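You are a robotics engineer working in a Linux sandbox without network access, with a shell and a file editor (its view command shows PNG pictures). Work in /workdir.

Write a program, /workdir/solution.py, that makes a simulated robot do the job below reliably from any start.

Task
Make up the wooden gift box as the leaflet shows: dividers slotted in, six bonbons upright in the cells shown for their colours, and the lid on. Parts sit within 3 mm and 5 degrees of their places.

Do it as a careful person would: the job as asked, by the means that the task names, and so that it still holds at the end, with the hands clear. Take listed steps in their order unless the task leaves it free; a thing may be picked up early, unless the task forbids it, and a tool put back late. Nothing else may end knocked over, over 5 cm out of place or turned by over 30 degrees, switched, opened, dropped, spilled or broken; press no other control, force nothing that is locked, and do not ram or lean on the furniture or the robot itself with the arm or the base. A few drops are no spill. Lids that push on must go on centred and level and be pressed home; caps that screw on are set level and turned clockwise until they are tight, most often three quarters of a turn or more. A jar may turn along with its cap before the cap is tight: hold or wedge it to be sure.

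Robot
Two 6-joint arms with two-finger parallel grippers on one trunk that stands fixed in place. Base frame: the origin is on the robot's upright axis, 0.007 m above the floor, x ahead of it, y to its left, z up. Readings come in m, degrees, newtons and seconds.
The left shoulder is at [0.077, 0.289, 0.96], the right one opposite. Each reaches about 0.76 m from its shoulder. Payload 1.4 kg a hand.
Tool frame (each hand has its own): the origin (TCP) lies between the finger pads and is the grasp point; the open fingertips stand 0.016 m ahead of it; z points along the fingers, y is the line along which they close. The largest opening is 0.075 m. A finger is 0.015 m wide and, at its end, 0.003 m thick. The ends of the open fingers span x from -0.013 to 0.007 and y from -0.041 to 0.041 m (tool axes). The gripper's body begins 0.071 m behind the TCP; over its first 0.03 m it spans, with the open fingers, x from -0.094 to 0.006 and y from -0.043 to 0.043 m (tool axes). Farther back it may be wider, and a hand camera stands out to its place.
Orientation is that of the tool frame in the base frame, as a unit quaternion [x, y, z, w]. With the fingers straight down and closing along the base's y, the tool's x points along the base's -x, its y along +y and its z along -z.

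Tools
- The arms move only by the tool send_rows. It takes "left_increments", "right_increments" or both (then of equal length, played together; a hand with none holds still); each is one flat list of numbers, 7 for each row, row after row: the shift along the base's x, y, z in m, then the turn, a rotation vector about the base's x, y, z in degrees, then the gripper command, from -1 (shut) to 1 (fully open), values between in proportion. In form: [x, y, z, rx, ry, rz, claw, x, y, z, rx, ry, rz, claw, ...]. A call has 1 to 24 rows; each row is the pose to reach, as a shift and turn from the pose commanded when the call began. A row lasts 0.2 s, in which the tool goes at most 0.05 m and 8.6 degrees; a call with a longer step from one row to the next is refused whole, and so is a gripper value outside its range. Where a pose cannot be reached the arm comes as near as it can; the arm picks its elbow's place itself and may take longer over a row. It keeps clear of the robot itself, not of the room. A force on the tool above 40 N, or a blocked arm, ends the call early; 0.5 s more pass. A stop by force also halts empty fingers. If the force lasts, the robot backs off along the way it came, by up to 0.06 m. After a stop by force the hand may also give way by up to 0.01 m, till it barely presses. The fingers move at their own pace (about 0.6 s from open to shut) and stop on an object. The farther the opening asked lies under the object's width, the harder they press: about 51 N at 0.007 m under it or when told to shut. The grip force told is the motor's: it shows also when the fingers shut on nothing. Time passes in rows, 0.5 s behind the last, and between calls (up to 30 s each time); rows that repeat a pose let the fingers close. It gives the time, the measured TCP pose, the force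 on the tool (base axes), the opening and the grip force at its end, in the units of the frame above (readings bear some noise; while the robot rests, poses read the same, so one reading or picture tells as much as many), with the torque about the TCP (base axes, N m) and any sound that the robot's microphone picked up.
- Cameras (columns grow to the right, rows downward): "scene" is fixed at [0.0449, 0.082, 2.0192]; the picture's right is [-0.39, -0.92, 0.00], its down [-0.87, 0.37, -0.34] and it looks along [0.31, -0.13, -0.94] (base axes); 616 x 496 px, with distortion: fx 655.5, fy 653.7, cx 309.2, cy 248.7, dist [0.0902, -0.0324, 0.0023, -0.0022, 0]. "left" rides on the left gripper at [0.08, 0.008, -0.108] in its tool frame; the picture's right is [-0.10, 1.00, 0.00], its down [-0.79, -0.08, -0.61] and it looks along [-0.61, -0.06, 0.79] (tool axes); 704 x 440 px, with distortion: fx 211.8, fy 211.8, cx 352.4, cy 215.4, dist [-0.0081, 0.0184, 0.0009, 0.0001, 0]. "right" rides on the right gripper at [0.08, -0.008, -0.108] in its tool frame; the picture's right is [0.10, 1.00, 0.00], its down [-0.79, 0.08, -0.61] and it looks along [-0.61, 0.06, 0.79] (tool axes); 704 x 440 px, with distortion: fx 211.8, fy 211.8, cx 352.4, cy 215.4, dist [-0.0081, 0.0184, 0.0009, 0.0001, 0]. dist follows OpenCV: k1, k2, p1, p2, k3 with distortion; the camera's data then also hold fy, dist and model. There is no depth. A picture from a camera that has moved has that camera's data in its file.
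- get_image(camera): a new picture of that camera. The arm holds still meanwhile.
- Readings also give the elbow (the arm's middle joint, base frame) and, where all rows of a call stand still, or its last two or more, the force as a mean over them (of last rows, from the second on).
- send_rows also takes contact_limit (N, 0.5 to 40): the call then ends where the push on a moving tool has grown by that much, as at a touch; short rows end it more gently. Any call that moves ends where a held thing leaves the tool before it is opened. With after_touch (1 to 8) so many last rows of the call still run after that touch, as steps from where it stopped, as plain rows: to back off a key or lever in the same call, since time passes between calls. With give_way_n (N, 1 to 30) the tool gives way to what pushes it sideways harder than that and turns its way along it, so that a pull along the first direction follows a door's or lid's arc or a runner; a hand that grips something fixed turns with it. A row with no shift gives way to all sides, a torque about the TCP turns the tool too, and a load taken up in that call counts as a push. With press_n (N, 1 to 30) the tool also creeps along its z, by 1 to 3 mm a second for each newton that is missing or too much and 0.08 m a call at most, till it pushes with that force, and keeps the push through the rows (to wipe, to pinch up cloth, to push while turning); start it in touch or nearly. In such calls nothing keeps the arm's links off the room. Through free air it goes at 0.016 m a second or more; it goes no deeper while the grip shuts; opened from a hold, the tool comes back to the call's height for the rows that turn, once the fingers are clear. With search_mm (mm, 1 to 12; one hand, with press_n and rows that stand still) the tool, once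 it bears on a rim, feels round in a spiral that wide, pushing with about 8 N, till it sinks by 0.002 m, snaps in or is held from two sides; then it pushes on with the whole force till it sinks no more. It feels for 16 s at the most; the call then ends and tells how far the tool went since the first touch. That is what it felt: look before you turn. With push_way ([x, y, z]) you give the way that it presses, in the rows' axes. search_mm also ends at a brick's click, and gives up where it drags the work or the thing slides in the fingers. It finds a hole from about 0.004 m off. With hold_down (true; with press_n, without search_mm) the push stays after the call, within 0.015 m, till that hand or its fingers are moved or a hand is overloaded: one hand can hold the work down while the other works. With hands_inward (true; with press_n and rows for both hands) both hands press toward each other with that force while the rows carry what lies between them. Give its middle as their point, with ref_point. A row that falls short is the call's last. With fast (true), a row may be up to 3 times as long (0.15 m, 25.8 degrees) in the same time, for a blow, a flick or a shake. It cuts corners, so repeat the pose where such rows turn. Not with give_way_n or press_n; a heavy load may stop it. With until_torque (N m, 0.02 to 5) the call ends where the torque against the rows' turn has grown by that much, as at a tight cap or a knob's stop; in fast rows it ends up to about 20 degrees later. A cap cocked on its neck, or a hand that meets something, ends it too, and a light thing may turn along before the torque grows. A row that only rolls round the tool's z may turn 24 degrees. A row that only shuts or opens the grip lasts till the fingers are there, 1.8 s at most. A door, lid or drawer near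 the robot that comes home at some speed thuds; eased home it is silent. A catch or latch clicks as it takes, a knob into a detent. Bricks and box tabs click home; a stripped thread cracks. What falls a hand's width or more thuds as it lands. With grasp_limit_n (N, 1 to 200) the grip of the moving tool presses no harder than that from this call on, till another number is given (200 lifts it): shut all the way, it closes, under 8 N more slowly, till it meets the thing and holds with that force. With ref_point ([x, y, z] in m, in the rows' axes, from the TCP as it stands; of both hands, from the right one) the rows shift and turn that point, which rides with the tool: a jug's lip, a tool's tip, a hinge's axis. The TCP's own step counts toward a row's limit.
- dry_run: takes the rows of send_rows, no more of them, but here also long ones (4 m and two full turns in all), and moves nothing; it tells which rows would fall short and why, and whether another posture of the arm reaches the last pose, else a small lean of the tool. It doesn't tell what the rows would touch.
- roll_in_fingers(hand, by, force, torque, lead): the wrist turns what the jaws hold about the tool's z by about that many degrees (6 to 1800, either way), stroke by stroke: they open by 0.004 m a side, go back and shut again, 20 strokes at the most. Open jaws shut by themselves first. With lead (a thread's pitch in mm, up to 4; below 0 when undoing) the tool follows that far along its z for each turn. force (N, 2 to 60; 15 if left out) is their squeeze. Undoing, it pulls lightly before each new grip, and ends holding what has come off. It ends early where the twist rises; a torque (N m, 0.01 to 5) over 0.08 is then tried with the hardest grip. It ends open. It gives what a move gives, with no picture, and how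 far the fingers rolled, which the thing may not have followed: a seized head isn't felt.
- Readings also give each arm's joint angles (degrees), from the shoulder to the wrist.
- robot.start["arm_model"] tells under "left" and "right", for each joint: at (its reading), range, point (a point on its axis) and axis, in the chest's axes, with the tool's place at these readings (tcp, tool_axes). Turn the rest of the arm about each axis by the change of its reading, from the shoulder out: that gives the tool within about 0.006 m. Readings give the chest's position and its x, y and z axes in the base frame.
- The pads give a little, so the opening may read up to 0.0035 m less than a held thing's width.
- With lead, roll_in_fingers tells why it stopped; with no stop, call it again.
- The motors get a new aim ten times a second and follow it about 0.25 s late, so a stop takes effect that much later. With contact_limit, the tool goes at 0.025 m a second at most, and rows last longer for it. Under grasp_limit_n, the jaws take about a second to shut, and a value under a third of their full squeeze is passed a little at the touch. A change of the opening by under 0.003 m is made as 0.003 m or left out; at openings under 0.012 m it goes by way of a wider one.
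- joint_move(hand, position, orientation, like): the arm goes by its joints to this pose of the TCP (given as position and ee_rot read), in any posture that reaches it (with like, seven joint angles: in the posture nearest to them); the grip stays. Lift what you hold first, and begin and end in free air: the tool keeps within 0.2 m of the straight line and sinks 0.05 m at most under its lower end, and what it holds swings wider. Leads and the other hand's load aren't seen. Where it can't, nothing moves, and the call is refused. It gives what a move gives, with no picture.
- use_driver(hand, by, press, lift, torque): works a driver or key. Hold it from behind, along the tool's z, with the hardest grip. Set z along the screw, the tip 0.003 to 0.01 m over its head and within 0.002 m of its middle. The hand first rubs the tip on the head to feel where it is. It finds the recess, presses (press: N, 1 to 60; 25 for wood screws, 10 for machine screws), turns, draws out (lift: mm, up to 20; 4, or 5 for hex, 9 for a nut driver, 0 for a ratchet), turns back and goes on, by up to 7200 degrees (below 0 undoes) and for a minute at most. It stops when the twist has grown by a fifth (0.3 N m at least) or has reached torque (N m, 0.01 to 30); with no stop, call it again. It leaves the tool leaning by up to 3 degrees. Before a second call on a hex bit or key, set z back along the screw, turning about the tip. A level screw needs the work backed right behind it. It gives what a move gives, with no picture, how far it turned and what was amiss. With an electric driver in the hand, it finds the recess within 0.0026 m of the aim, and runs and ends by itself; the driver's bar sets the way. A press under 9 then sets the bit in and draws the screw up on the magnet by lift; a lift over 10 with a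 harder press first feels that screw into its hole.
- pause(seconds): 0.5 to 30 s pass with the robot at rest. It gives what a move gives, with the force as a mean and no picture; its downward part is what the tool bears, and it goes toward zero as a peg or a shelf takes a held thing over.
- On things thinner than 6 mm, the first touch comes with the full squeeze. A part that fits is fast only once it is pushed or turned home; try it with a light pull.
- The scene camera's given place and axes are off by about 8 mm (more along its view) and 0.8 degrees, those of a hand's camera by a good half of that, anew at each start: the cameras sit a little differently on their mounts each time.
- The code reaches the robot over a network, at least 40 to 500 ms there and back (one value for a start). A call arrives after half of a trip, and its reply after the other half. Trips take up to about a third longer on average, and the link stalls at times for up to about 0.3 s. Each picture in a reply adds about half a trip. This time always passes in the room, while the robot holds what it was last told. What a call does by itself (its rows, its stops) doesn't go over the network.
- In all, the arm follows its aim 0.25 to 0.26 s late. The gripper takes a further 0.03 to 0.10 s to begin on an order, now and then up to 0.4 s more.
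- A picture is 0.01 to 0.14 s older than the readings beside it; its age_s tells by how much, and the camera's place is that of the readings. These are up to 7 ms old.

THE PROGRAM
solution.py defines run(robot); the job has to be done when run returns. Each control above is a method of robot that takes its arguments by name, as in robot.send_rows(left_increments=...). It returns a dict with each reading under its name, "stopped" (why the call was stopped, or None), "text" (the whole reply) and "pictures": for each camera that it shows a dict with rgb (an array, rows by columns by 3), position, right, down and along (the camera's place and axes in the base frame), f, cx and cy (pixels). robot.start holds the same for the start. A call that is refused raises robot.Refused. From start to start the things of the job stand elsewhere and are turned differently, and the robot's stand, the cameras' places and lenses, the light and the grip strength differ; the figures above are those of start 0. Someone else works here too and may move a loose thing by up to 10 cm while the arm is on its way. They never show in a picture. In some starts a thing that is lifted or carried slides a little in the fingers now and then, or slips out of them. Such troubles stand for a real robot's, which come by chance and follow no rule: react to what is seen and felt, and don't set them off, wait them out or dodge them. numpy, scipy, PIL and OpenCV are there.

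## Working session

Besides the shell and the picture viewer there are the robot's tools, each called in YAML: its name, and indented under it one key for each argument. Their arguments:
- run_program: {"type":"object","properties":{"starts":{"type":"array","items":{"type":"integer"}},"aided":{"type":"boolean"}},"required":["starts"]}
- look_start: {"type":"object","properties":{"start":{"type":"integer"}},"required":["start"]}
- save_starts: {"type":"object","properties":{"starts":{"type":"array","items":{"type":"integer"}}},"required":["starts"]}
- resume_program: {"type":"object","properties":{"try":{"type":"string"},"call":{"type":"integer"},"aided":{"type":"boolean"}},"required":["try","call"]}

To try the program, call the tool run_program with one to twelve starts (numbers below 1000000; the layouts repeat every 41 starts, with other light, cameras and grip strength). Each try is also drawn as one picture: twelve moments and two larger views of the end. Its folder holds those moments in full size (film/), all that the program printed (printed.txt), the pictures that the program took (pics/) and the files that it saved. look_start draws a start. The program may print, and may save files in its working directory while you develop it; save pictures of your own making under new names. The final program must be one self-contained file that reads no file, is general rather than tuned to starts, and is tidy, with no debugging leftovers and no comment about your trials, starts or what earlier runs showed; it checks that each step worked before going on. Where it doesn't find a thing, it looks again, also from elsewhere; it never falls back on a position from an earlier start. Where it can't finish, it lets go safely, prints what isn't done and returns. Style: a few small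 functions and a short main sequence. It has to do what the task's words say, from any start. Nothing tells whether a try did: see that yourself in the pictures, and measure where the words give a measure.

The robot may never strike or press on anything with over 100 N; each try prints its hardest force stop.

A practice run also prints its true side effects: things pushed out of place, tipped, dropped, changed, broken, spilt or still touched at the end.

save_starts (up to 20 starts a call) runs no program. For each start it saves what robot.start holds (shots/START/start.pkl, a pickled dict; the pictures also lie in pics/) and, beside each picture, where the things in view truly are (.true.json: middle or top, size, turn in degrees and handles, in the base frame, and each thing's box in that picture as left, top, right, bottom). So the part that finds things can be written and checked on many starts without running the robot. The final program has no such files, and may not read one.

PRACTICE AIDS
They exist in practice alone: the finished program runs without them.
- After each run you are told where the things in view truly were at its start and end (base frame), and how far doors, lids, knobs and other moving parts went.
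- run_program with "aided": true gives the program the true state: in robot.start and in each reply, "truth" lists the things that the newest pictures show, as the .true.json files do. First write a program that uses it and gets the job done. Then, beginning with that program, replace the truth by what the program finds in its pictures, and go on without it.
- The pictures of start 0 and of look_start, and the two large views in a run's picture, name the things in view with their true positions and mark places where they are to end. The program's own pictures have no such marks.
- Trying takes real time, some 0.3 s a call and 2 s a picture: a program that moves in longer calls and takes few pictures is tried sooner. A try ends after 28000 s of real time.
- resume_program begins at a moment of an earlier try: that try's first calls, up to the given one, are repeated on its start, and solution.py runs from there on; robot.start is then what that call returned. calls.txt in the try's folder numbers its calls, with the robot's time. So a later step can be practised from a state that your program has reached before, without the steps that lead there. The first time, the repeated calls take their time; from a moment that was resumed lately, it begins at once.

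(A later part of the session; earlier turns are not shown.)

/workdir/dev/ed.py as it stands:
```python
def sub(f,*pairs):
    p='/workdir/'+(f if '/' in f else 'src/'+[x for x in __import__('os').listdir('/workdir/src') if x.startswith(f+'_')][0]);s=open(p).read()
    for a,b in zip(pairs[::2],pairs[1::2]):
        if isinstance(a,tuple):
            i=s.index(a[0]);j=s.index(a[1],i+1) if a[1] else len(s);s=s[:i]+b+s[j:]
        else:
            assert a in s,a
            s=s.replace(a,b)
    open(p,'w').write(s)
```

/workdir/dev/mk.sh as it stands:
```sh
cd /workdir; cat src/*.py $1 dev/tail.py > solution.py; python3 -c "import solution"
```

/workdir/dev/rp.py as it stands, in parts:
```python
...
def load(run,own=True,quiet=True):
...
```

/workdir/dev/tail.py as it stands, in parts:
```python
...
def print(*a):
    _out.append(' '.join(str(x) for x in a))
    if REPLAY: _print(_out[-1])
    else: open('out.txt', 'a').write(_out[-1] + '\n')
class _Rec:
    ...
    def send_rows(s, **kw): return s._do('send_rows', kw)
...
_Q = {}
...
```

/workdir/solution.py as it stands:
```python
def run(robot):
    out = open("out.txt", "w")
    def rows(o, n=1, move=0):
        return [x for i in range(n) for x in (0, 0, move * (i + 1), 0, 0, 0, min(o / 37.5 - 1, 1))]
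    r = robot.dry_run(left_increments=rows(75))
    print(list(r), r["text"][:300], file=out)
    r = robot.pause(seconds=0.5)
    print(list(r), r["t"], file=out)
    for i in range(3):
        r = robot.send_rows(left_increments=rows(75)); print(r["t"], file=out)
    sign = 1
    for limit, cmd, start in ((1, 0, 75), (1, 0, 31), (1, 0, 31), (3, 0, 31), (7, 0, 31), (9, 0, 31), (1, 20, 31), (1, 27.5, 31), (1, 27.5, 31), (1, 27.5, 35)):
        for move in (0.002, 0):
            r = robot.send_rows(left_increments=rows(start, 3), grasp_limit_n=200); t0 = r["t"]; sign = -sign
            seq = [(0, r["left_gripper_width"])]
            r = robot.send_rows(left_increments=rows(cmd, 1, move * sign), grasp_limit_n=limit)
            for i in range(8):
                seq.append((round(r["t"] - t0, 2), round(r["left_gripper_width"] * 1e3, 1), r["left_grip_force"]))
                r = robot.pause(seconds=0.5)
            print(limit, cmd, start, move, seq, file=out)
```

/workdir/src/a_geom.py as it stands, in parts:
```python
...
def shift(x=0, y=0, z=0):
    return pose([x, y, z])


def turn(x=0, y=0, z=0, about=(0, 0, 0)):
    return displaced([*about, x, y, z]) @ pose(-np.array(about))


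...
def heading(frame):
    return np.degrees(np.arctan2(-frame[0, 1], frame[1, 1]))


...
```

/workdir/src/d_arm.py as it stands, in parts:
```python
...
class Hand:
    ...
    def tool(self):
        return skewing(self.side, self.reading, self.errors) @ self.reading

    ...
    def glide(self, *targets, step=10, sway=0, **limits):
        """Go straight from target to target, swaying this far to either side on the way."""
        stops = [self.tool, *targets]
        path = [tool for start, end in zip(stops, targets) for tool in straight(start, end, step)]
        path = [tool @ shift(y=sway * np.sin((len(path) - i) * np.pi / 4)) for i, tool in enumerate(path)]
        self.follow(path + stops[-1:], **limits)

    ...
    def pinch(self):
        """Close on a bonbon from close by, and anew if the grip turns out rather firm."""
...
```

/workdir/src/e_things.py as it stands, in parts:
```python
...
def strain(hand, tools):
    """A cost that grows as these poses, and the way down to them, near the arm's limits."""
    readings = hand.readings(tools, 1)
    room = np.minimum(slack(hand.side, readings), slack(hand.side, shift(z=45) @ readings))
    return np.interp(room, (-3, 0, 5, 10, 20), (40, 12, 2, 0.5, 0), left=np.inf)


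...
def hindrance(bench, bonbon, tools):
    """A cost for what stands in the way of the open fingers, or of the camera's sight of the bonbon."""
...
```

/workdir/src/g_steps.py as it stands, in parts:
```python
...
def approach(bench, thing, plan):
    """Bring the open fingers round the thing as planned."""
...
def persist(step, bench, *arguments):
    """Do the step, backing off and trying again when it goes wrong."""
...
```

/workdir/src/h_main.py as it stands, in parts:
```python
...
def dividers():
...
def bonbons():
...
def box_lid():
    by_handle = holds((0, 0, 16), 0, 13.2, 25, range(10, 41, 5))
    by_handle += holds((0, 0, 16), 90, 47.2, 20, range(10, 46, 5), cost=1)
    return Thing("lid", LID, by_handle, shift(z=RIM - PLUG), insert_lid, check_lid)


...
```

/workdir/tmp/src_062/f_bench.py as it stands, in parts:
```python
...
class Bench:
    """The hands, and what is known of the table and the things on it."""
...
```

```bash
cd /workdir; grep -n "for part, cmd" runs/060_start292/solution.py; python3 - <<'E'
import glob,numpy as np,collections
D=collections.defaultdict(list)
for f in sorted(glob.glob('runs/061*/out.txt')):
    L=[l.split() for l in open(f) if ' EXP' in l]
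    for name in dict.fromkeys(l[1] for l in L):
        A=np.array([l[4:] for l in L if l[1]==name],float)
        med=np.median(A[:,6])
        print(f[5:17],name,A[0,0],len(A),'med t %.2f'%med,'sq',np.percentile(A[:,5],[5,50,95]),'w',np.percentile(A[:,4],[5,50,95]),'| odd:',[(i,a[3],a[4],a[5],round(a[6]-med,1)) for i,a in enumerate(A.tolist()) if a[6]>med+.35 or a[5]>6.3])
E
```

```text
1701:    for part, cmd in zip(bench.bonbons, (26, 26.7, 27.4) * 2):
061_start209 gr 27.5 60 med t 1.30 sq [0.   2.85 5.01] w [26.2 27.8 28.5] | odd: [(29, 31.7, 28.2, 3.1, np.float64(0.4))]
061_start209 br 0.0 36 med t 1.50 sq [ 0.075  2.5   12.925] w [ 0.    27.5   28.575] | odd: [(17, 31.4, 26.6, 6.1, np.float64(0.5)), (21, 31.4, 25.9, 6.7, np.float64(0.5)), (25, 31.4, 25.0, 5.5, np.float64(0.9)), (28, 30.7, 17.0, 4.4, np.float64(0.7)), (29, 30.7, 18.2, 1.0, np.float64(4.6)), (30, 31.0, 0.6, 0.0, np.float64(1.3)), (31, 31.7, 0.0, 42.5, np.float64(1.4)), (32, 31.0, 0.0, 0.2, np.float64(1.4)), (33, 31.0, 0.0, 31.6, np.float64(1.8)), (34, 31.0, 0.0, 0.1, np.float64(1.4)), (35, 31.0, 0.0, 0.0, np.float64(1.3))]
061_start209 pi 27.5 72 med t 1.30 sq [0.9   2.3   5.425] w [26.2 27.8 28.5] | odd: [(20, 31.4, 26.2, 9.0, np.float64(-0.1)), (23, 31.4, 25.9, 8.4, np.float64(-0.1)), (34, 31.7, 26.6, 4.8, np.float64(0.4))]
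061_start209 or 0.0 72 med t 1.50 sq [0.955 3.2   5.49 ] w [26.42 27.8  28.8 ] | odd: [(45, 31.4, 25.6, 3.7, np.float64(0.5)), (56, 30.7, 25.9, 7.4, np.float64(0.5)), (69, 31.4, 26.2, 5.6, np.float64(0.5))]
061_start209 wh 27.5 72 med t 1.30 sq [0.755 3.1   5.145] w [27.5 28.2 28.8] | odd: []
061_start209 pu 0.0 36 med t 1.50 sq [1.775 4.    5.625] w [25.  27.8 28.8] | odd: [(22, 30.7, 25.9, 19.9, np.float64(-0.1)), (23, 31.4, 25.0, 5.3, np.float64(0.8))]
061_start294 gr 27.5 72 med t 1.30 sq [0.955 2.55  4.345] w [27.3 27.8 28.7] | odd: [(58, 31.6, 26.4, 8.5, np.float64(0.0))]
061_start294 br 0.0 72 med t 1.50 sq [0.9  2.4  4.19] w [27.41 28.1  28.7 ] | odd: []
061_start294 pi 27.5 72 med t 1.30 sq [1.21  2.8   4.235] w [27.5 27.8 28.7] | odd: [(28, 31.6, 28.1, 2.4, np.float64(0.4))]
061_start294 or 0.0 72 med t 1.50 sq [1.255 2.55  4.245] w [27.5 28.1 28.7] | odd: []
061_start294 wh 27.5 72 med t 1.30 sq [0.9   2.65  4.545] w [27.3   28.1   28.835] | odd: []
061_start294 pu 0.0 72 med t 1.50 sq [1.155 2.6   4.445] w [27.41 27.8  28.4 ] | odd: []
061_start296 gr 27.5 72 med t 1.30 sq [1.61  2.95  4.835] w [27.7 28.1 28.7] | odd: []
061_start296 br 0.0 60 med t 1.50 sq [0.895 2.55  4.5  ] w [27.4 28.1 28.7] | odd: []
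061_start296 pi 27.5 72 med t 1.30 sq [1.465 3.4   5.3  ] w [27.7 28.1 28.7] | odd: []
061_start296 or 0.0 72 med t 1.50 sq [1.1 3.4 4.9] w [27.565 28.1   29.   ] | odd: [(41, 30.7, 27.4, 4.3, np.float64(0.4)), (65, 30.7, 27.7, 4.9, np.float64(0.4))]
061_start296 wh 27.5 12 med t 1.30 sq [0.055 0.1   3.255] w [25.565 27.05  27.88 ] | odd: [(4, 31.4, 25.7, 1.5, np.float64(0.6)), (7, 31.4, 25.4, 1.5, np.float64(0.5)), (9, 31.4, 25.7, 0.9, np.float64(0.5))]
061_start296 pu 0.0 72 med t 1.50 sq [1.3   3.35  5.045] w [27.7 28.1 28.7] | odd: []
061_start297 gr 27.5 72 med t 1.20 sq [0.   1.6  4.27] w [26.4 27.7 28.4] | odd: [(55, 31.5, 26.2, 8.0, np.float64(0.0)), (66, 31.7, 25.7, 0.3, np.float64(0.7)), (67, 31.5, 25.5, 0.0, np.float64(0.4))]
061_start297 br 0.0 72 med t 1.40 sq [1.11  2.65  5.445] w [25.3 27.9 28.8] | odd: [(59, 31.7, 28.2, 3.1, np.float64(0.4)), (63, 31.5, 26.2, 5.9, np.float64(0.5)), (64, 31.2, 25.1, 6.5, np.float64(0.5)), (65, 31.2, 25.3, 5.4, np.float64(1.1)), (67, 31.0, 25.1, 5.9, np.float64(0.5)), (68, 31.2, 25.3, 5.5, np.float64(0.6)), (69, 31.2, 25.3, 5.3, np.float64(0.7)), (71, 30.8, 25.1, 4.8, np.float64(0.5))]
061_start297 pi 27.5 24 med t 1.15 sq [0.1  2.25 3.77] w [26.845 27.7   28.4  ] | odd: [(17, 31.5, 26.4, 8.6, np.float64(-0.0))]
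061_start297 or 0.0 36 med t 1.40 sq [0.725 2.3   5.2  ] w [25.05  26.2   27.975] | odd: [(8, 31.5, 26.2, 4.8, np.float64(0.5)), (17, 31.5, 25.3, 6.9, np.float64(0.7)), (18, 31.5, 24.9, 4.9, np.float64(0.7)), (19, 30.8, 24.2, 6.1, np.float64(0.7)), (24, 31.9, 27.9, 0.0, np.float64(4.6)), (25, 30.8, 25.1, 4.6, np.float64(4.8)), (28, 30.8, 25.5, 3.4, np.float64(0.6))]
061_start297 wh 27.5 48 med t 1.20 sq [0.135 1.6   4.7  ] w [26.27 27.5  28.2 ] | odd: [(14, 31.7, 26.4, 8.6, np.float64(-0.1)), (20, 30.8, 25.7, 9.0, np.float64(-0.1)), (44, 31.7, 27.7, 0.2, np.float64(0.4))]
061_start297 pu 0.0 24 med t 1.50 sq [0.715 2.5   4.98 ] w [24.9 25.7 27.5] | odd: [(1, 31.7, 26.2, 5.1, np.float64(0.6)), (6, 31.5, 25.1, 18.5, np.float64(-0.1)), (11, 31.0, 24.9, 3.8, np.float64(0.6)), (12, 30.8, 24.6, 3.1, np.float64(0.5))]
061_start298 gr 27.5 72 med t 1.70 sq [1.81  3.3   4.845] w [27.6 27.9 28.8] | odd: []
061_start298 br 0.0 72 med t 1.90 sq [0.9   2.7   4.345] w [24.2   27.6   28.635] | odd: [(64, 31.0, 21.1, 1.1, np.float64(0.6))]
061_start298 pi 27.5 72 med t 1.60 sq [1.4  3.4  5.09] w [27.6 27.9 28.8] | odd: [(67, 31.6, 28.2, 2.8, np.float64(0.4)), (70, 31.6, 28.2, 3.1, np.float64(0.5))]
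061_start298 or 0.0 72 med t 1.90 sq [1.5  3.65 4.7 ] w [27.6   27.9   28.635] | odd: []
061_start298 wh 27.5 36 med t 1.70 sq [0.   2.55 5.1 ] w [25.925 27.6   28.2  ] | odd: [(2, 30.7, 27.6, 4.5, np.float64(0.4)), (14, 30.7, 27.6, 4.9, np.float64(0.4)), (25, 31.3, 26.0, 2.0, np.float64(0.6)), (28, 31.3, 25.7, 0.7, np.float64(0.5)), (29, 31.6, 25.7, 0.2, np.float64(0.5))]
061_start298 pu 0.0 72 med t 1.90 sq [1.355 3.2   4.5  ] w [27.6 27.9 28.8] | odd: []
```

```bash
cd /workdir; for r in 021_start44 022_start57 023_start57 024_start44; do echo == $r; awk '/^def run\(robot\):/{c++} c>=2' runs/$r/solution.py | sed '/^# ---- development/,$d' | grep -n -B3 -A1 EXP | cut -c1-220 | head -24; grep EXP runs/$r/out.txt | head -12 | cut -c1-200; done
```

```text
== 021_start44
18-            except Trouble: o += [-1]
19-            o += [hand.opening, hand.squeeze]
20-            hand.look(); t = _true(name, part.pose)
21:            print('EXP', name, np.array(o), t['centre'][2], t['tilt'], t['size'])
22-            hand.glide(low, step=4); hand.grip(44, 3)
23:          except Trouble as e: print('EXP', e); hand.grip(44, 3)
24-        hand.glide(shift(z=45) @ hand.tool)
EXP brown [ 2.4 -0.1 27.3  4.6 27.3  4.2 27.3  4.1] 0.772 0 [0.03, 0.029, 0.025]
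EXP brown [ 1.9 -0.  27.3  5.1 27.3  4.9 27.3  5. ] 0.772 0 [0.03, 0.029, 0.025]
EXP brown [-1.4 -0.5 27.3  4.1 27.3  4.1 27.3  3.9] 0.774 0 [0.03, 0.029, 0.025]
EXP brown [-2.4 -1.  27.3  4.1 27.3  4.1 27.3  3.9] 0.772 0 [0.03, 0.029, 0.025]
EXP brown [-5.3 -0.1 27.3  5.5 27.3  5.8 27.3  4.8] 0.773 0 [0.03, 0.029, 0.025]
EXP purple [ 3.5 -1.  27.1  4.6 27.1  4.5 27.1  4.4] 0.771 0 [0.03, 0.029, 0.025]
EXP purple [ 0.6 -0.3 27.3  4.7 27.3  4.7 27.3  5.5] 0.773 0 [0.03, 0.029, 0.025]
EXP purple [-0.   0.2 27.3  4.6 27.1  4.9 27.1  4.7] 0.771 0 [0.03, 0.029, 0.025]
EXP purple [-2.4 -2.1 27.3  4.8 27.3  4.4 27.3  4.7] 0.77 0 [0.03, 0.029, 0.025]
EXP purple [-5.4 -0.9 27.3  5.3 27.3  5.  27.3  5.4] 0.772 0 [0.03, 0.029, 0.025]
EXP pink [ 3.2 -0.5 27.3  3.9 27.3  4.  27.3  4. ] 0.771 0 [0.03, 0.029, 0.025]
EXP pink [ 1.3 -0.7 27.3  4.6 27.3  4.5 27.3  4.8] 0.771 0 [0.03, 0.029, 0.025]
== 022_start57
18-            try: hand.glide(shift(z=12) @ low, shift(z=2) @ low, shift(z=12) @ low, step=14)
19-            except Trouble: o.append('LEFT')
20-            hand.look(); t = _true(name, part.pose)
21:            print('EXP', claw, limit, wide, *o, '-> %.1f/%.1f' % (hand.opening, hand.squeeze), t['centre'][2], t['tilt'])
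22-            hand.glide(low, step=4); hand.grip(44, 3)
EXP 27.8 1 44 26.8/9.4 29.0/0.5 29.1/0.7 26.8/8.7 29.0/0.7 28.3/2.0 -> 28.3/2.5 0.762 0
EXP 27.8 3 44 27.4/5.8 27.4/5.5 27.1/6.9 27.3/5.7 27.4/5.1 27.4/5.3 -> 27.4/4.9 0.761 0
EXP 27.4 1 44 27.4/5.3 27.4/5.6 27.4/5.2 27.4/5.3 28.6/1.3 29.0/0.6 -> 29.0/1.1 0.763 0
EXP 27.4 3 44 27.1/6.5 27.4/5.7 27.0/7.3 27.3/6.2 27.4/4.6 27.4/5.2 -> 27.4/5.4 0.763 0
EXP 27.0 1 44 28.6/1.4 28.8/1.0 29.0/0.4 28.3/1.8 27.4/4.9 27.4/5.0 -> 27.4/5.1 0.763 0
EXP 27.0 2 44 28.6/1.0 27.1/6.5 27.3/6.2 27.4/5.4 27.4/5.5 27.4/5.2 -> 27.4/5.1 0.765 0
EXP 27 1 32 28.5/0.7 28.1/2.6 28.3/2.1 28.5/0.9 27.3/4.6 28.5/1.2 -> 28.5/1.2 0.764 0
EXP 0 1 32 28.8/1.1 28.2/2.4 26.7/5.9 28.1/1.8 26.8/5.5 28.1/1.3 -> 28.1/1.1 0.762 0
EXP 0 1 44 27.0/4.0 27.0/4.8 28.2/1.3 27.1/4.3 26.8/4.9 26.8/5.1 -> 26.8/5.0 0.762 0
EXP 26.2 1 44 26.8/5.3 26.8/5.2 26.8/4.7 26.8/5.1 26.8/5.2 26.8/4.8 -> 26.8/5.9 0.761 0
== 023_start57
18-            try: hand.glide(shift(z=12) @ low, shift(z=2) @ low, shift(z=12) @ low, step=14)
19-            except Trouble: o.append('LEFT')
20-            hand.look(); t = _true(name, part.pose)
21:            print('EXP', claw, limit, wide, *o, '-> %.1f/%.1f' % (hand.opening, hand.squeeze), t['centre'][2], t['tilt'])
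22-            hand.glide(low, step=4); hand.grip(44, 3)
EXP 28.6 200 44 28.5/0.0 28.5/0.1 28.5/0.1 28.5/0.1 28.5/0.0 -> 28.5/0.1 0.754 0
EXP 28.2 200 33 28.5/0.2 28.5/0.1 28.5/0.0 28.5/0.0 28.5/0.1 -> 28.5/0.1 0.754 0
EXP 28.2 200 44 28.5/0.0 28.5/0.1 28.5/0.1 28.5/0.0 28.5/0.0 -> 28.5/0.1 0.754 0
EXP 27.8 200 33 27.1/7.3 27.1/7.2 27.3/6.6 27.3/6.4 27.3/6.4 -> 27.3/6.6 0.764 0
EXP 27.8 200 44 27.1/7.2 27.3/6.7 27.1/7.3 27.1/7.7 27.1/7.2 -> 27.1/6.9 0.764 0
EXP 27.4 200 33 27.4/1.1 27.6/1.5 27.8/0.7 27.8/0.1 27.8/0.0 -> 27.8/0.1 0.754 0
== 024_start44
29-        try: hand.glide(shift(z=12) @ low, shift(z=2) @ low, shift(z=12) @ low, step=14)
30-        except Trouble: o.append('LEFT')
31-        hand.look(); t = _true(name, part.pose)
32:        print('EXP', name, *o, '-> %.1f/%.1f' % (hand.opening, hand.squeeze), t['centre'][2], t['tilt'])
33-        hand.glide(low, step=4)
34:      except Trouble as e: print('EXP', name, e)
35-      hand.grip(44, 3)
EXP purple 31.9>28.3/1.3 32.3>28.6/1.1 32.5>28.6/0.9 31.5>27.9/2.1 32.1>28.3/1.3 32.3>28.6/0.6 32.5>28.8/0.5 30.7>27.3/3.5 -> 27.3/3.5 0.77 0
EXP green 32.3>28.8/1.2 31.3>27.9/3.0 31.9>28.3/2.1 32.3>28.6/1.1 31.3>28.6/1.5 33.6>27.5/4.6 32.5>28.8/1.1 33.6>27.5/4.4 -> 27.5/4.3 0.772 0
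EXP pink 31.5>27.9/2.2 31.1>27.5/3.1 31.5>28.8/1.0 29.0/0.4>26.5/4.5 29.4/0.1>27.1/2.8 29.2/0.1>27.7/1.3 28.8/0.1>25.2/1.5 29.4/0.1>26.9/2.3 -> 26.9/2.0 0.77 0
EXP orange 31.7>28.1/1.3 31.3>27.7/2.8 31.7>26.9/0.0 30.9>26.9/0.0 31.7>24.8/0.0 31.7>24.8/0.1 31.7>24.8/0.0 31.7>24.8/0.0 -> 24.8/0.0 0.762 0
EXP brown 26.5/8.1 28.6/1.0 26.5/8.1 28.6/1.5 27.9/2.7 26.5/0.1 26.0/0.1 26.0/0.1 -> 26.0/0.1 0.762 0
EXP white 32.1>25.6/6.2>25.8/5.4 30.9>27.3/1.6>25.2/6.4 31.3>24.8/5.7>25.0/5.9 31.9>25.4/2.8>25.6/2.6 31.5>25.2/3.6>25.2/3.8 31.3>25.2/4.4>25.2/4.4 32.1>25.6/2.6>25.6/2.3 31.5>26.0/2.0>26.0/2.3 -> 26.
```

```bash
cd /workdir; python3 - <<'E'
import glob,numpy as np
np.set_printoptions(precision=1,suppress=True,linewidth=200)
A=np.vstack([np.array([l.split()[4:] for l in open(f) if ' EXP' in l],float) for f in sorted(glob.glob('runs/061*/out.txt'))])
A=A[A[:,0]>0]
for lo,hi in zip((0,.4,.6,.8,1,1.3,1.6,2,3,4,5,7),(.4,.6,.8,1,1.3,1.6,2,3,4,5,7,20)):
    B=A[(A[:,5]>=lo)&(A[:,5]<hi)]; d=B[:,1]-B[:,4]
    print(lo,hi,len(B),'changed',(abs(d)>.5).sum(),B[abs(d)>.5][:6,[4,5,1,2]].tolist())
# effective target against start
t=A[:,4]-A[:,5]/7.3
print(np.histogram(t,np.arange(24,29.6,.25)))
for s in np.arange(30.5,32,.25):
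    m=(A[:,3]>=s)&(A[:,3]<s+.25)
    if m.any(): print(s,m.sum(),np.percentile(t[m],[0,3,25,50,75,97,100]))
E
```

```text
0 0.4 46 changed 42 [[28.2, 0.0, 25.3, 6.1], [27.5, 0.0, 25.0, 5.9], [26.9, 0.0, 25.0, 5.5], [27.8, 0.1, 24.6, 6.4], [27.8, 0.0, 25.0, 4.7], [26.9, 0.2, 25.0, 5.6]]
0.4 0.6 14 changed 4 [[26.9, 0.5, 24.6, 5.9], [27.5, 0.5, 24.9, 4.7], [27.5, 0.4, 24.9, 4.8], [27.6, 0.4, 24.2, 3.7]]
0.6 0.8 16 changed 5 [[27.8, 0.7, 25.3, 5.9], [27.5, 0.7, 23.4, 19.0], [27.5, 0.7, 25.3, 5.5], [27.7, 0.6, 25.7, 5.2], [25.7, 0.7, 22.9, 16.2]]
0.8 1 19 changed 3 [[27.5, 0.8, 23.7, 17.9], [27.8, 0.9, 25.6, 5.6], [27.7, 0.8, 26.6, 3.4]]
1 1.3 47 changed 2 [[27.8, 1.0, 25.6, 6.0], [27.7, 1.1, 26.6, 3.7]]
1.3 1.6 53 changed 0 []
1.6 2 75 changed 0 []
2 3 232 changed 0 []
3 4 210 changed 0 []
4 5 142 changed 0 []
5 7 39 changed 5 [[27.8, 5.7, 26.2, 6.0], [27.8, 6.0, 26.6, 5.5], [27.8, 5.8, 26.2, 4.9], [27.7, 5.4, 23.8, 13.3], [27.6, 5.1, 26.0, 5.2]]
7 20 7 changed 0 []
(array([  0,   1,   1,   1,   5,   5,  13,   8,   1,   0,   7, 113, 150, 140, 159, 117,  83,  36,  48,  12,   0,   0]), array([24. , 24.2, 24.5, 24.8, 25. , 25.2, 25.5, 25.8, 26. , 26.2, 26.5, 26.8, 27. , 27.2, 27.5, 27.8, 28. , 28.2, 28.5, 28.8, 29. , 29.2, 29.5]))
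30.5 153 [26.7 26.7 26.9 27.  27.7 28.  28.1]
30.75 33 [24.5 26.7 26.9 27.  27.7 28.1 28.1]
31.0 259 [25.4 26.9 27.1 27.2 27.8 28.2 28.4]
31.25 204 [24.7 25.5 27.4 27.6 28.2 28.6 28.6]
31.5 251 [25.1 25.7 27.6 27.7 27.9 28.8 28.9]
```

```bash
cd /workdir; cat > solution.py <<'E'
import numpy as np
def run(robot):
    out = open("out.txt", "w"); rng = np.random.default_rng(int(robot.start["left_position"][0] * 1e4))
    state = {"t": 0}
    def grip(o, limit):
        rows = [0, 0, 0, 0, 0, 0, min(o / 37.5 - 1, 1)] * 3
        r = robot.send_rows(left_increments=rows, grasp_limit_n=limit)
        dt, state["t"] = r["t"] - state["t"], r["t"]
        return r["left_gripper_width"] * 1e3, dt
    for i in range(140):
        S = float(rng.choice([30.2, 30.5, 30.8, 31.2])); d = float(rng.choice([1.8, 2.2, 2.6, 3.0, 3.4]))
        w0, _ = grip(float(rng.uniform(40, 45)), 200)
        a, _ = grip(S, 200); b, t = grip(S - d, 1)
        c, _ = grip(S - 0.7, 200); e, t2 = grip(S - 0.7 - d, 1)
        print("%.1f %.1f %.1f  %.1f %.1f %.1f  %.1f %.1f %.1f" % (S, d, w0, a, b, t, c, e, t2), file=out)
E
```

```text
(no output)
```

run_program:
  starts: [209,297,294]
  aided: true

```text
start 209: the program ran to its end; ended at 986 s after 700 calls; force stops 0; side effects: none; picture: runs/077_start209/film.png
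truly, at the start (base frame, m): wooden gift box middle [0.562, -0.027, 0.75], turned 174.0 degrees; long divider middle [0.451, 0.264, 0.751], turned 6.0 degrees; short divider middle [0.455, 0.224, 0.751], turned 6.0 degrees; short divider middle [0.459, 0.184, 0.751], turned 6.0 degrees; brown bonbon middle [0.35, -0.123, 0.747], turned 86.0 degrees; purple bonbon middle [0.407, -0.127, 0.747], turned 86.0 degrees; green bonbon middle [0.403, -0.185, 0.747], turned 86.0 degrees; orange bonbon middle [0.465, -0.131, 0.747], turned 86.0 degrees; pink bonbon middle [0.461, -0.189, 0.747], turned 86.0 degrees; white bonbon middle [0.519, -0.193, 0.747], turned 86.0 degrees; gift box lid middle [0.61, 0.178, 0.744], turned -120.0 degrees; yellow bonbon middle [0.345, -0.181, 0.747], turned 86.0 degrees; bonbon dish middle [0.434, -0.158, 0.734], turned -94.0 degrees; blue bonbon middle [0.523, -0.136, 0.747], turned 86.0 degrees; slat rack middle [0.455, 0.224, 0.739], turned -84.0 degrees
truly, at the end (base frame, m): wooden gift box middle [0.562, -0.027, 0.75], turned 174.0 degrees; long divider middle [0.451, 0.264, 0.751], turned 6.0 degrees; short divider middle [0.455, 0.224, 0.751], turned 6.0 degrees; short divider middle [0.459, 0.184, 0.751], turned 6.0 degrees; brown bonbon middle [0.35, -0.123, 0.747], turned 86.0 degrees; purple bonbon middle [0.407, -0.127, 0.747], turned 86.0 degrees; green bonbon middle [0.403, -0.185, 0.747], turned 86.0 degrees; orange bonbon middle [0.465, -0.131, 0.747], turned 86.0 degrees; pink bonbon middle [0.461, -0.189, 0.747], turned 86.0 degrees; white bonbon middle [0.519, -0.193, 0.747], turned 86.0 degrees; gift box lid middle [0.61, 0.178, 0.744], turned -120.0 degrees; yellow bonbon middle [0.345, -0.181, 0.747],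 turned 86.0 degrees; bonbon dish middle [0.434, -0.158, 0.734], turned -94.0 degrees; blue bonbon middle [0.523, -0.136, 0.747], turned 86.0 degrees; slat rack middle [0.455, 0.224, 0.739], turned -84.0 degrees

start 297: the program ran to its end; ended at 899 s after 700 calls; force stops 0; side effects: none; picture: runs/077_start297/film.png
truly, at the start (base frame, m): wooden gift box middle [0.455, 0.096, 0.755], turned -180.0 degrees; long divider middle [0.475, 0.307, 0.756], turned 2.0 degrees; short divider middle [0.476, 0.267, 0.756], turned 2.0 degrees; short divider middle [0.478, 0.227, 0.756], turned 2.0 degrees; brown bonbon middle [0.382, -0.107, 0.752], turned 82.0 degrees; purple bonbon middle [0.439, -0.115, 0.752], turned 82.0 degrees; green bonbon middle [0.431, -0.173, 0.752], turned 82.0 degrees; orange bonbon middle [0.496, -0.123, 0.752], turned 82.0 degrees; pink bonbon middle [0.489, -0.181, 0.752], turned 82.0 degrees; white bonbon middle [0.546, -0.189, 0.752], turned 82.0 degrees; gift box lid middle [0.605, 0.228, 0.75], turned -97.0 degrees; yellow bonbon middle [0.374, -0.165, 0.752], turned 82.0 degrees; slat rack middle [0.476, 0.267, 0.744], turned -88.0 degrees; bonbon dish middle [0.464, -0.148, 0.739], turned -98.0 degrees
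truly, at the end (base frame, m): wooden gift box middle [0.455, 0.096, 0.755], turned -180.0 degrees; long divider middle [0.475, 0.307, 0.756], turned 2.0 degrees; short divider middle [0.476, 0.267, 0.756], turned 2.0 degrees; short divider middle [0.478, 0.227, 0.756], turned 2.0 degrees; brown bonbon middle [0.382, -0.107, 0.752], turned 82.0 degrees; purple bonbon middle [0.439, -0.115, 0.752], turned 82.0 degrees; green bonbon middle [0.431, -0.173, 0.752], turned 82.0 degrees; orange bonbon middle [0.496, -0.123, 0.752], turned 82.0 degrees; pink bonbon middle [0.489, -0.181, 0.752], turned 82.0 degrees; white bonbon middle [0.546, -0.189, 0.752], turned 82.0 degrees; gift box lid middle [0.605, 0.228, 0.75], turned -97.0 degrees; yellow bonbon middle [0.374, -0.165, 0.752], turned 82.0 degrees; slat rack middle [0.476, 0.267, 0.744], turned -88.0 degrees; bonbon dish middle [0.464, -0.148, 0.739], turned -98.0 degrees

start 294: the program ran to its end; ended at 997 s after 700 calls; force stops 0; side effects: none; picture: runs/077_start294/film.png
truly, at the start (base frame, m): wooden gift box middle [0.538, 0.07, 0.752], turned -147.0 degrees; long divider middle [0.348, 0.242, 0.753], turned 28.0 degrees; short divider middle [0.367, 0.206, 0.753], turned 28.0 degrees; short divider middle [0.386, 0.171, 0.753], turned 28.0 degrees; brown bonbon middle [0.328, -0.072, 0.749], turned 83.0 degrees; purple bonbon middle [0.386, -0.079, 0.749], turned 83.0 degrees; green bonbon middle [0.379, -0.136, 0.749], turned 83.0 degrees; orange bonbon middle [0.444, -0.086, 0.749], turned 83.0 degrees; pink bonbon middle [0.436, -0.144, 0.749], turned 83.0 degrees; white bonbon middle [0.494, -0.151, 0.749], turned 83.0 degrees; gift box lid middle [0.575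, 0.323, 0.747], turned 81.0 degrees; yellow bonbon middle [0.321, -0.129, 0.749], turned 83.0 degrees; bonbon dish middle [0.411, -0.111, 0.736], turned -97.0 degrees; slat rack middle [0.367, 0.206, 0.741], turned -62.0 degrees; blue bonbon middle [0.501, -0.094, 0.749], turned 83.0 degrees
truly, at the end (base frame, m): wooden gift box middle [0.538, 0.07, 0.752], turned -147.0 degrees; long divider middle [0.348, 0.242, 0.753], turned 28.0 degrees; short divider middle [0.367, 0.206, 0.753], turned 28.0 degrees; short divider middle [0.386, 0.171, 0.753], turned 28.0 degrees; brown bonbon middle [0.328, -0.072, 0.749], turned 83.0 degrees; purple bonbon middle [0.386, -0.079, 0.749], turned 83.0 degrees; green bonbon middle [0.379, -0.136, 0.749], turned 83.0 degrees; orange bonbon middle [0.444, -0.086, 0.749], turned 83.0 degrees; pink bonbon middle [0.436, -0.144, 0.749], turned 83.0 degrees; white bonbon middle [0.494, -0.151, 0.749], turned 83.0 degrees; gift box lid middle [0.575, 0.323, 0.747], turned 81.0 degrees; yellow bonbon middle [0.321, -0.129, 0.749], turned 83.0 degrees; bonbon dish middle [0.411, -0.111, 0.736], turned -97.0 degrees; slat rack middle [0.367, 0.206, 0.741], turned -62.0 degrees; blue bonbon middle [0.501, -0.094, 0.749], turned 83.0 degrees
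```

```bash
cd /workdir; python3 - <<'E'
import glob,numpy as np,collections
np.set_printoptions(precision=1,suppress=True,linewidth=200)
A=np.vstack([np.loadtxt(f) for f in sorted(glob.glob('runs/077*/out.txt'))])
def H(x): return dict(sorted(collections.Counter((np.round(x*2)/2).tolist()).items()))
for d in np.unique(A[:,1]):
    B=A[A[:,1]==d]
    print('d',d,'first',H(B[:,3]-B[:,4]),'t',H(B[:,5]),'| up',H(B[:,6]-B[:,4]),'second',H(B[:,6]-B[:,7]))
for S in np.unique(A[:,0]):
    B=A[A[:,0]==S]; print(S,np.percentile(B[:,3],[0,10,50,90,100]))
B=A[A[:,1]==3.0]; print(B[:25])
E
```

```text
d 1.8 first {1.0: 23, 1.5: 1, 3.0: 30, 4.0: 35, 4.5: 2} t {1.0: 15, 1.5: 44, 2.0: 32} | up {0.0: 24, 3.0: 67} second {0.0: 1, 1.0: 30, 3.0: 35, 3.5: 1, 4.0: 24}
d 2.2 first {3.0: 34, 4.0: 54, 4.5: 2} t {1.0: 26, 1.5: 43, 2.0: 21} | up {0.0: 1, 3.0: 86, 4.0: 3} second {0.0: 1, 1.0: 6, 3.0: 35, 4.0: 48}
d 2.6 first {3.0: 25, 4.0: 71, 4.5: 2} t {1.0: 35, 1.5: 60, 2.0: 3} | up {0.0: 2, 3.0: 74, 4.0: 22} second {1.0: 2, 3.0: 34, 4.0: 62}
d 3.0 first {3.0: 21, 4.0: 39} t {1.0: 28, 1.5: 32} | up {0.0: 1, 3.0: 49, 4.0: 10} second {3.0: 20, 4.0: 37, 6.0: 3}
d 3.4 first {3.0: 20, 4.0: 49, 5.5: 1, 6.0: 11} t {1.0: 33, 1.5: 38, 2.0: 10} | up {2.0: 1, 3.0: 55, 4.0: 13, 5.0: 11, 5.5: 1} second {3.0: 22, 4.0: 48, 5.5: 1, 6.0: 10}
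30.2 [29.8 29.9 30.2 30.4 30.7]
30.5 [29.9 30.1 30.4 31.  31. ]
30.8 [30.4 30.4 31.  31.3 31.4]
31.2 [30.7 31.  31.1 31.4 31.7]
[[30.2  3.  41.9 30.1 25.9  1.3 29.1 25.   1.3]
 [30.2  3.  42.9 30.1 26.9  1.3 30.1 25.9  1.3]
 [30.2  3.  42.6 30.7 27.5  1.2 30.7 26.6  1.5]
 [31.2  3.  45.1 31.  28.2  1.3 31.  28.2  1.3]
 [30.8  3.  44.2 31.  28.2  1.3 31.  25.   1.8]
 [31.2  3.  41.9 31.  28.2  1.3 31.  28.2  1.3]
 [31.2  3.  42.6 31.4 27.5  1.2 30.4 26.6  1.3]
 [30.5  3.  44.8 30.7 26.6  1.2 29.8 25.6  1.3]
 [30.2  3.  44.5 30.4 26.6  1.3 29.4 26.6  1.3]
 [31.2  3.  40.6 31.4 27.5  1.3 30.4 26.6  1.2]
 [30.2  3.  43.5 30.4 26.6  1.2 29.4 26.6  1.3]
 [30.8  3.  43.5 30.4 26.2  1.3 30.4 27.5  1.3]
 [30.8  3.  42.2 30.4 27.2  1.3 30.4 27.2  1.3]
 [30.2  3.  43.2 30.4 26.2  1.2 29.4 25.3  1.3]
 [31.2  3.  42.2 31.4 27.2  1.3 30.4 26.2  1.3]
 [30.5  3.  41.3 30.4 26.2  1.3 29.4 26.2  1.3]
 [30.5  3.  44.2 30.4 27.2  1.3 30.4 26.2  1.3]
 [30.5  3.  42.2 30.4 27.2  1.3 30.4 26.2  1.3]
 [31.2  3.  44.1 31.  27.   1.4 31.  27.   1.3]
 [30.8  3.  44.1 31.  27.   1.3 29.9 26.1  1.3]
 [31.2  3.  42.  31.  27.   1.3 31.  27.   1.3]
 [31.2  3.  40.3 31.3 28.4  1.3 31.3 27.3  1.3]
 [30.8  3.  40.9 30.7 26.7  1.3 29.9 26.7  1.4]
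 [31.2  3.  40.6 31.6 27.5  1.3 30.7 26.7  1.3]
 [30.8  3.  42.3 31.3 27.3  1.3 30.2 27.3  1.3]]
```

```bash
cd /workdir; python3 - <<'E'
import glob,numpy as np,collections
np.set_printoptions(precision=1,suppress=True,linewidth=200)
A=np.vstack([np.loadtxt(f) for f in sorted(glob.glob('runs/077*/out.txt'))])
def H(x): return dict(sorted(collections.Counter(np.round(x).astype(int).tolist()).items()))
S,d=A[:,0],A[:,1]
dm=np.r_[A[:,3]-(S-d),A[:,6]-(S-.7-d)]; step=np.r_[A[:,3]-A[:,4],A[:,6]-A[:,7]]; t=np.r_[A[:,5],A[:,8]]
do=np.r_[d,S+np.round(A[:,6]-A[:,3])-(S-.7-d)]
print('by measured')
for lo in np.arange(.8,4.8,.25):
    m=(dm>=lo)&(dm<lo+.25); print('%.2f'%lo,H(step[m]),'slow',(t[m]>1.55).sum())
print('by order')
for v in np.unique(do.round(1)):
    m=do.round(1)==v; print(v,H(step[m]),'slow',(t[m]>1.55).sum())
print('start error against the way'); x=(A[:,2]-S)
e=A[:,3]-S
for lo in np.arange(0,1,.125):
    m=(x%1>=lo)&(x%1<lo+.125); print(lo,m.sum(),np.percentile(e[m],[0,25,50,75,100]))
E
```

```text
by measured
0.80 {0: 1, 1: 1, 3: 3} slow 4
1.05 {1: 3, 3: 5} slow 4
1.30 {1: 38, 3: 14} slow 24
1.55 {1: 19, 3: 20, 4: 24} slow 43
1.80 {3: 42, 4: 38} slow 37
2.05 {3: 24, 4: 50} slow 29
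2.30 {3: 37, 4: 89} slow 6
2.55 {3: 27, 4: 46} slow 0
2.80 {3: 42, 4: 67} slow 0
3.05 {3: 27, 4: 68} slow 1
3.30 {3: 25, 4: 44} slow 1
3.55 {3: 10, 4: 25, 6: 8} slow 10
3.80 {4: 17, 6: 14} slow 14
4.05 {4: 5, 6: 4} slow 4
4.30 {} slow 0
4.55 {} slow 0
by order
-0.1 {0: 1} slow 0
0.3 {1: 1, 3: 1} slow 1
0.7 {3: 1} slow 0
1.5 {0: 1, 1: 30, 3: 23, 4: 7} slow 31
1.8 {1: 24, 3: 30, 4: 37} slow 51
1.9 {1: 6, 3: 25, 4: 22} slow 24
2.2 {3: 34, 4: 56} slow 28
2.3 {1: 1, 3: 15, 4: 35} slow 6
2.5 {3: 13, 4: 17} slow 2
2.6 {3: 25, 4: 73} slow 5
2.7 {3: 9, 4: 20} slow 0
2.9 {3: 10, 4: 26} slow 1
3.0 {3: 21, 4: 39} slow 0
3.1 {3: 20, 4: 28, 6: 1} slow 1
3.3 {3: 18, 4: 27} slow 0
3.4 {3: 20, 4: 49, 6: 12} slow 14
3.7 {3: 10, 4: 17, 6: 3} slow 3
4.1 {3: 2, 4: 20, 6: 10} slow 11
start error against the way
0.0 100 [-0.2  0.   0.1  0.2  0.2]
0.125 24 [0.  0.2 0.2 0.2 0.2]
0.25 37 [0.2 0.2 0.2 0.5 0.5]
0.375 52 [-0.5  0.2  0.5  0.5  0.6]
0.5 58 [-0.6 -0.4 -0.4 -0.2  0.5]
0.625 53 [-0.4 -0.3 -0.2 -0.1 -0.1]
0.75 49 [-0.4 -0.2 -0.2 -0.1  0. ]
0.875 47 [-0.3 -0.2 -0.1  0.   0.2]
```

```bash
cd /workdir; cat > dev/t172.py <<'E'
import glob,pickle,numpy as np,sys
R=[]
for f in sorted(glob.glob('runs/0[3-6]*/log.pkl')):
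    if 'EXP' in open(f[:-7]+'out.txt').read(): continue
    s,log=pickle.load(open(f,'rb')); cur={}
    for i,(n,kw,r) in enumerate(log):
        if n!='send_rows': continue
        h='left' if 'left_increments' in kw else 'right'; claw=kw[h+'_increments'][-1]; w,F=r[h+'_gripper_width']*1e3,r[h+'_grip_force']
        if claw==-1 and kw.get('grasp_limit_n')==1 and h not in cur and w>20: cur[h]=[(i+1,w,F)]
        elif h in cur:
            if claw==-1: cur[h].append((i+1,w,F))
            else:
                c=cur.pop(h)
                if len(c)>3: R.append((f[5:-8],np.array(c)))
print(len(R))
for lo,hi in zip((0,1,1.3,1.6,2,2.5,3,3.5,4.2,5),(1,1.3,1.6,2,2.5,3,3.5,4.2,5,30)):
    S=[(f,c) for f,c in R if lo<=c[0,2]<hi]
    lost=[f for f,c in S if c[:,1].min()<20]; ch=[(f,int(c[0,0]),round(c[0,1],1),round(c[:,1].min(),1),c[:,2].max()) for f,c in S if 20<c[:,1].min()<c[0,1]-.8]
    print(lo,hi,len(S),'lost',len(lost),'tightened',len(ch),[tuple(map(str,x)) for x in ch[:4]])
E
timeout 550 python3 dev/t172.py
```

```text
1081
0 1 35 lost 2 tightened 4 [('051_start259', '173', '30.9', '26.2', '15.4'), ('051_start261', '149', '28.3', '27.4', '1.3'), ('053_start267', '195', '28.8', '26.6', '5.3'), ('057_start293', '331', '28.6', '27.8', '2.4')]
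1 1.3 44 lost 4 tightened 4 [('034_start181', '331', '28.6', '26.5', '6.3'), ('044_start225', '317', '28.7', '24.9', '6.9'), ('045_start239', '358', '28.8', '24.6', '6.0'), ('064_start310', '252', '28.6', '25.5', '4.4')]
1.3 1.6 47 lost 4 tightened 1 [('064_start308', '145', '27.1', '23.8', '6.2')]
1.6 2 104 lost 2 tightened 2 [('044_start223', '338', '27.2', '23.8', '5.5'), ('053_start267', '172', '31.4', '27.7', '3.9')]
2 2.5 169 lost 4 tightened 2 [('050_start261', '139', '24.9', '23.2', '5.2'), ('064_start308', '118', '28.4', '26.6', '5.0')]
2.5 3 195 lost 6 tightened 3 [('048_start246', '390', '27.5', '26.2', '5.6'), ('050_start257', '462', '28.9', '27.2', '4.8'), ('066_start320', '227', '27.9', '24.9', '5.1')]
3 3.5 199 lost 4 tightened 3 [('053_start277', '232', '28.1', '25.0', '6.1'), ('057_start294', '266', '25.8', '21.7', '16.1'), ('065_start309', '158', '26.1', '20.3', '5.9')]
3.5 4.2 248 lost 5 tightened 3 [('044_start216', '159', '27.8', '26.5', '4.5'), ('045_start234', '315', '27.8', '23.7', '6.4'), ('045_start239', '144', '27.9', '26.9', '6.1')]
4.2 5 30 lost 0 tightened 0 []
5 30 10 lost 1 tightened 3 [('032_start77', '306', '27.3', '25.6', '5.9'), ('040_start210', '172', '27.5', '26.5', '5.7'), ('051_start261', '337', '30.0', '28.0', '5.6')]
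```

```bash
cd /workdir/dev && PYTHONPATH=. python3 - <<'E'
from ed import sub
sub('d',('GENTLY = 1 ','\n\ndef hand_pose'),'''GENTLY = 1      # newtons of grip asked for on a bonbon
LOOSELY = 1.8   # a looser grip does not last
FIRMLY = 4.2    # from a firmer grip the fingers spring far apart when they open
SNUG = 31.2     # the opening that just clears a bonbon
STEP = 2.8      # asks for the least change of the opening that the fingers make
''',
'''        """Open just clear of a bonbon, by the least step that the fingers make, and keep firmly there."""''','''        """Open just clear of a bonbon, and keep firmly there."""''',
'self.opening + 2.8','self.opening + STEP',
('    def pinch(self):','    def is_gripping'),'''    def pinch(self):
        """Close on a bonbon by a single step, as a second one may dent it, and anew till the grip suits."""
        for _ in range(15):
            self.grip(SNUG if self.squeeze > LOOSELY else min(self.opening + STEP, SNUG))
            if self.push > 4:       # fingertips that drag on something close with a jerk
                self.glide(shift(z=min(self.push + 1, 8)) @ self.tool)
            self.grip(self.opening - STEP, GENTLY)
            if LOOSELY < self.squeeze < FIRMLY:
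                break
        self.grip(0, GENTLY)

''')
E
cat > x14.py <<'E'


def run(robot):
    bench = Bench(robot, [*dividers(), *bonbons(), box_lid()])
    persist(survey, bench); rng = np.random.default_rng(int(bench.table * 100))
    for part in bench.bonbons:
        all_holds = part.holds
        for roll in list(rng.permutation(3)) * 2:
            part.holds = all_holds[7 * roll + rng.integers(5):7 * roll + 7]
            try:
                plan = min((Plan(h, turn(z=a), hold, np.eye(4)) for h in bench.hands for hold in part.holds for a in range(0, 360, 30)), key=lambda p: strain(p.hand, part.pose @ p.facing @ p.hold.tool) + p.hold.cost + abs(heading(part.pose @ p.facing @ p.hold.tool)) / 200 + hindrance(bench, part, np.array([part.pose @ p.facing @ p.hold.tool]))[0])
                hand = plan.hand; _Q['facing'] = plan.facing
                approach(bench, part, plan)
                for i in range(3):
                    n = REC.n; hand.pinch()
                    print(' EXP', part.name[:2], roll, '%.0f' % np.degrees(np.arcsin(plan.hold.tool[0, 2])), i, n, ' '.join('%.1f/%.1f' % (r[hand.name + '_gripper_width'] * 1e3, r[hand.name + '_grip_force']) for _, _, r in REC.log[n:]))
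                    hand.grip(44, GENTLY)
            except (Trouble, Impossible) as e: print(' BAD', part.name, e)
            with suppress(Trouble): hand.glide(shift(z=45) @ hand.tool)
E
cd ..; sh dev/mk.sh dev/x14.py
```

```text
(no output)
```

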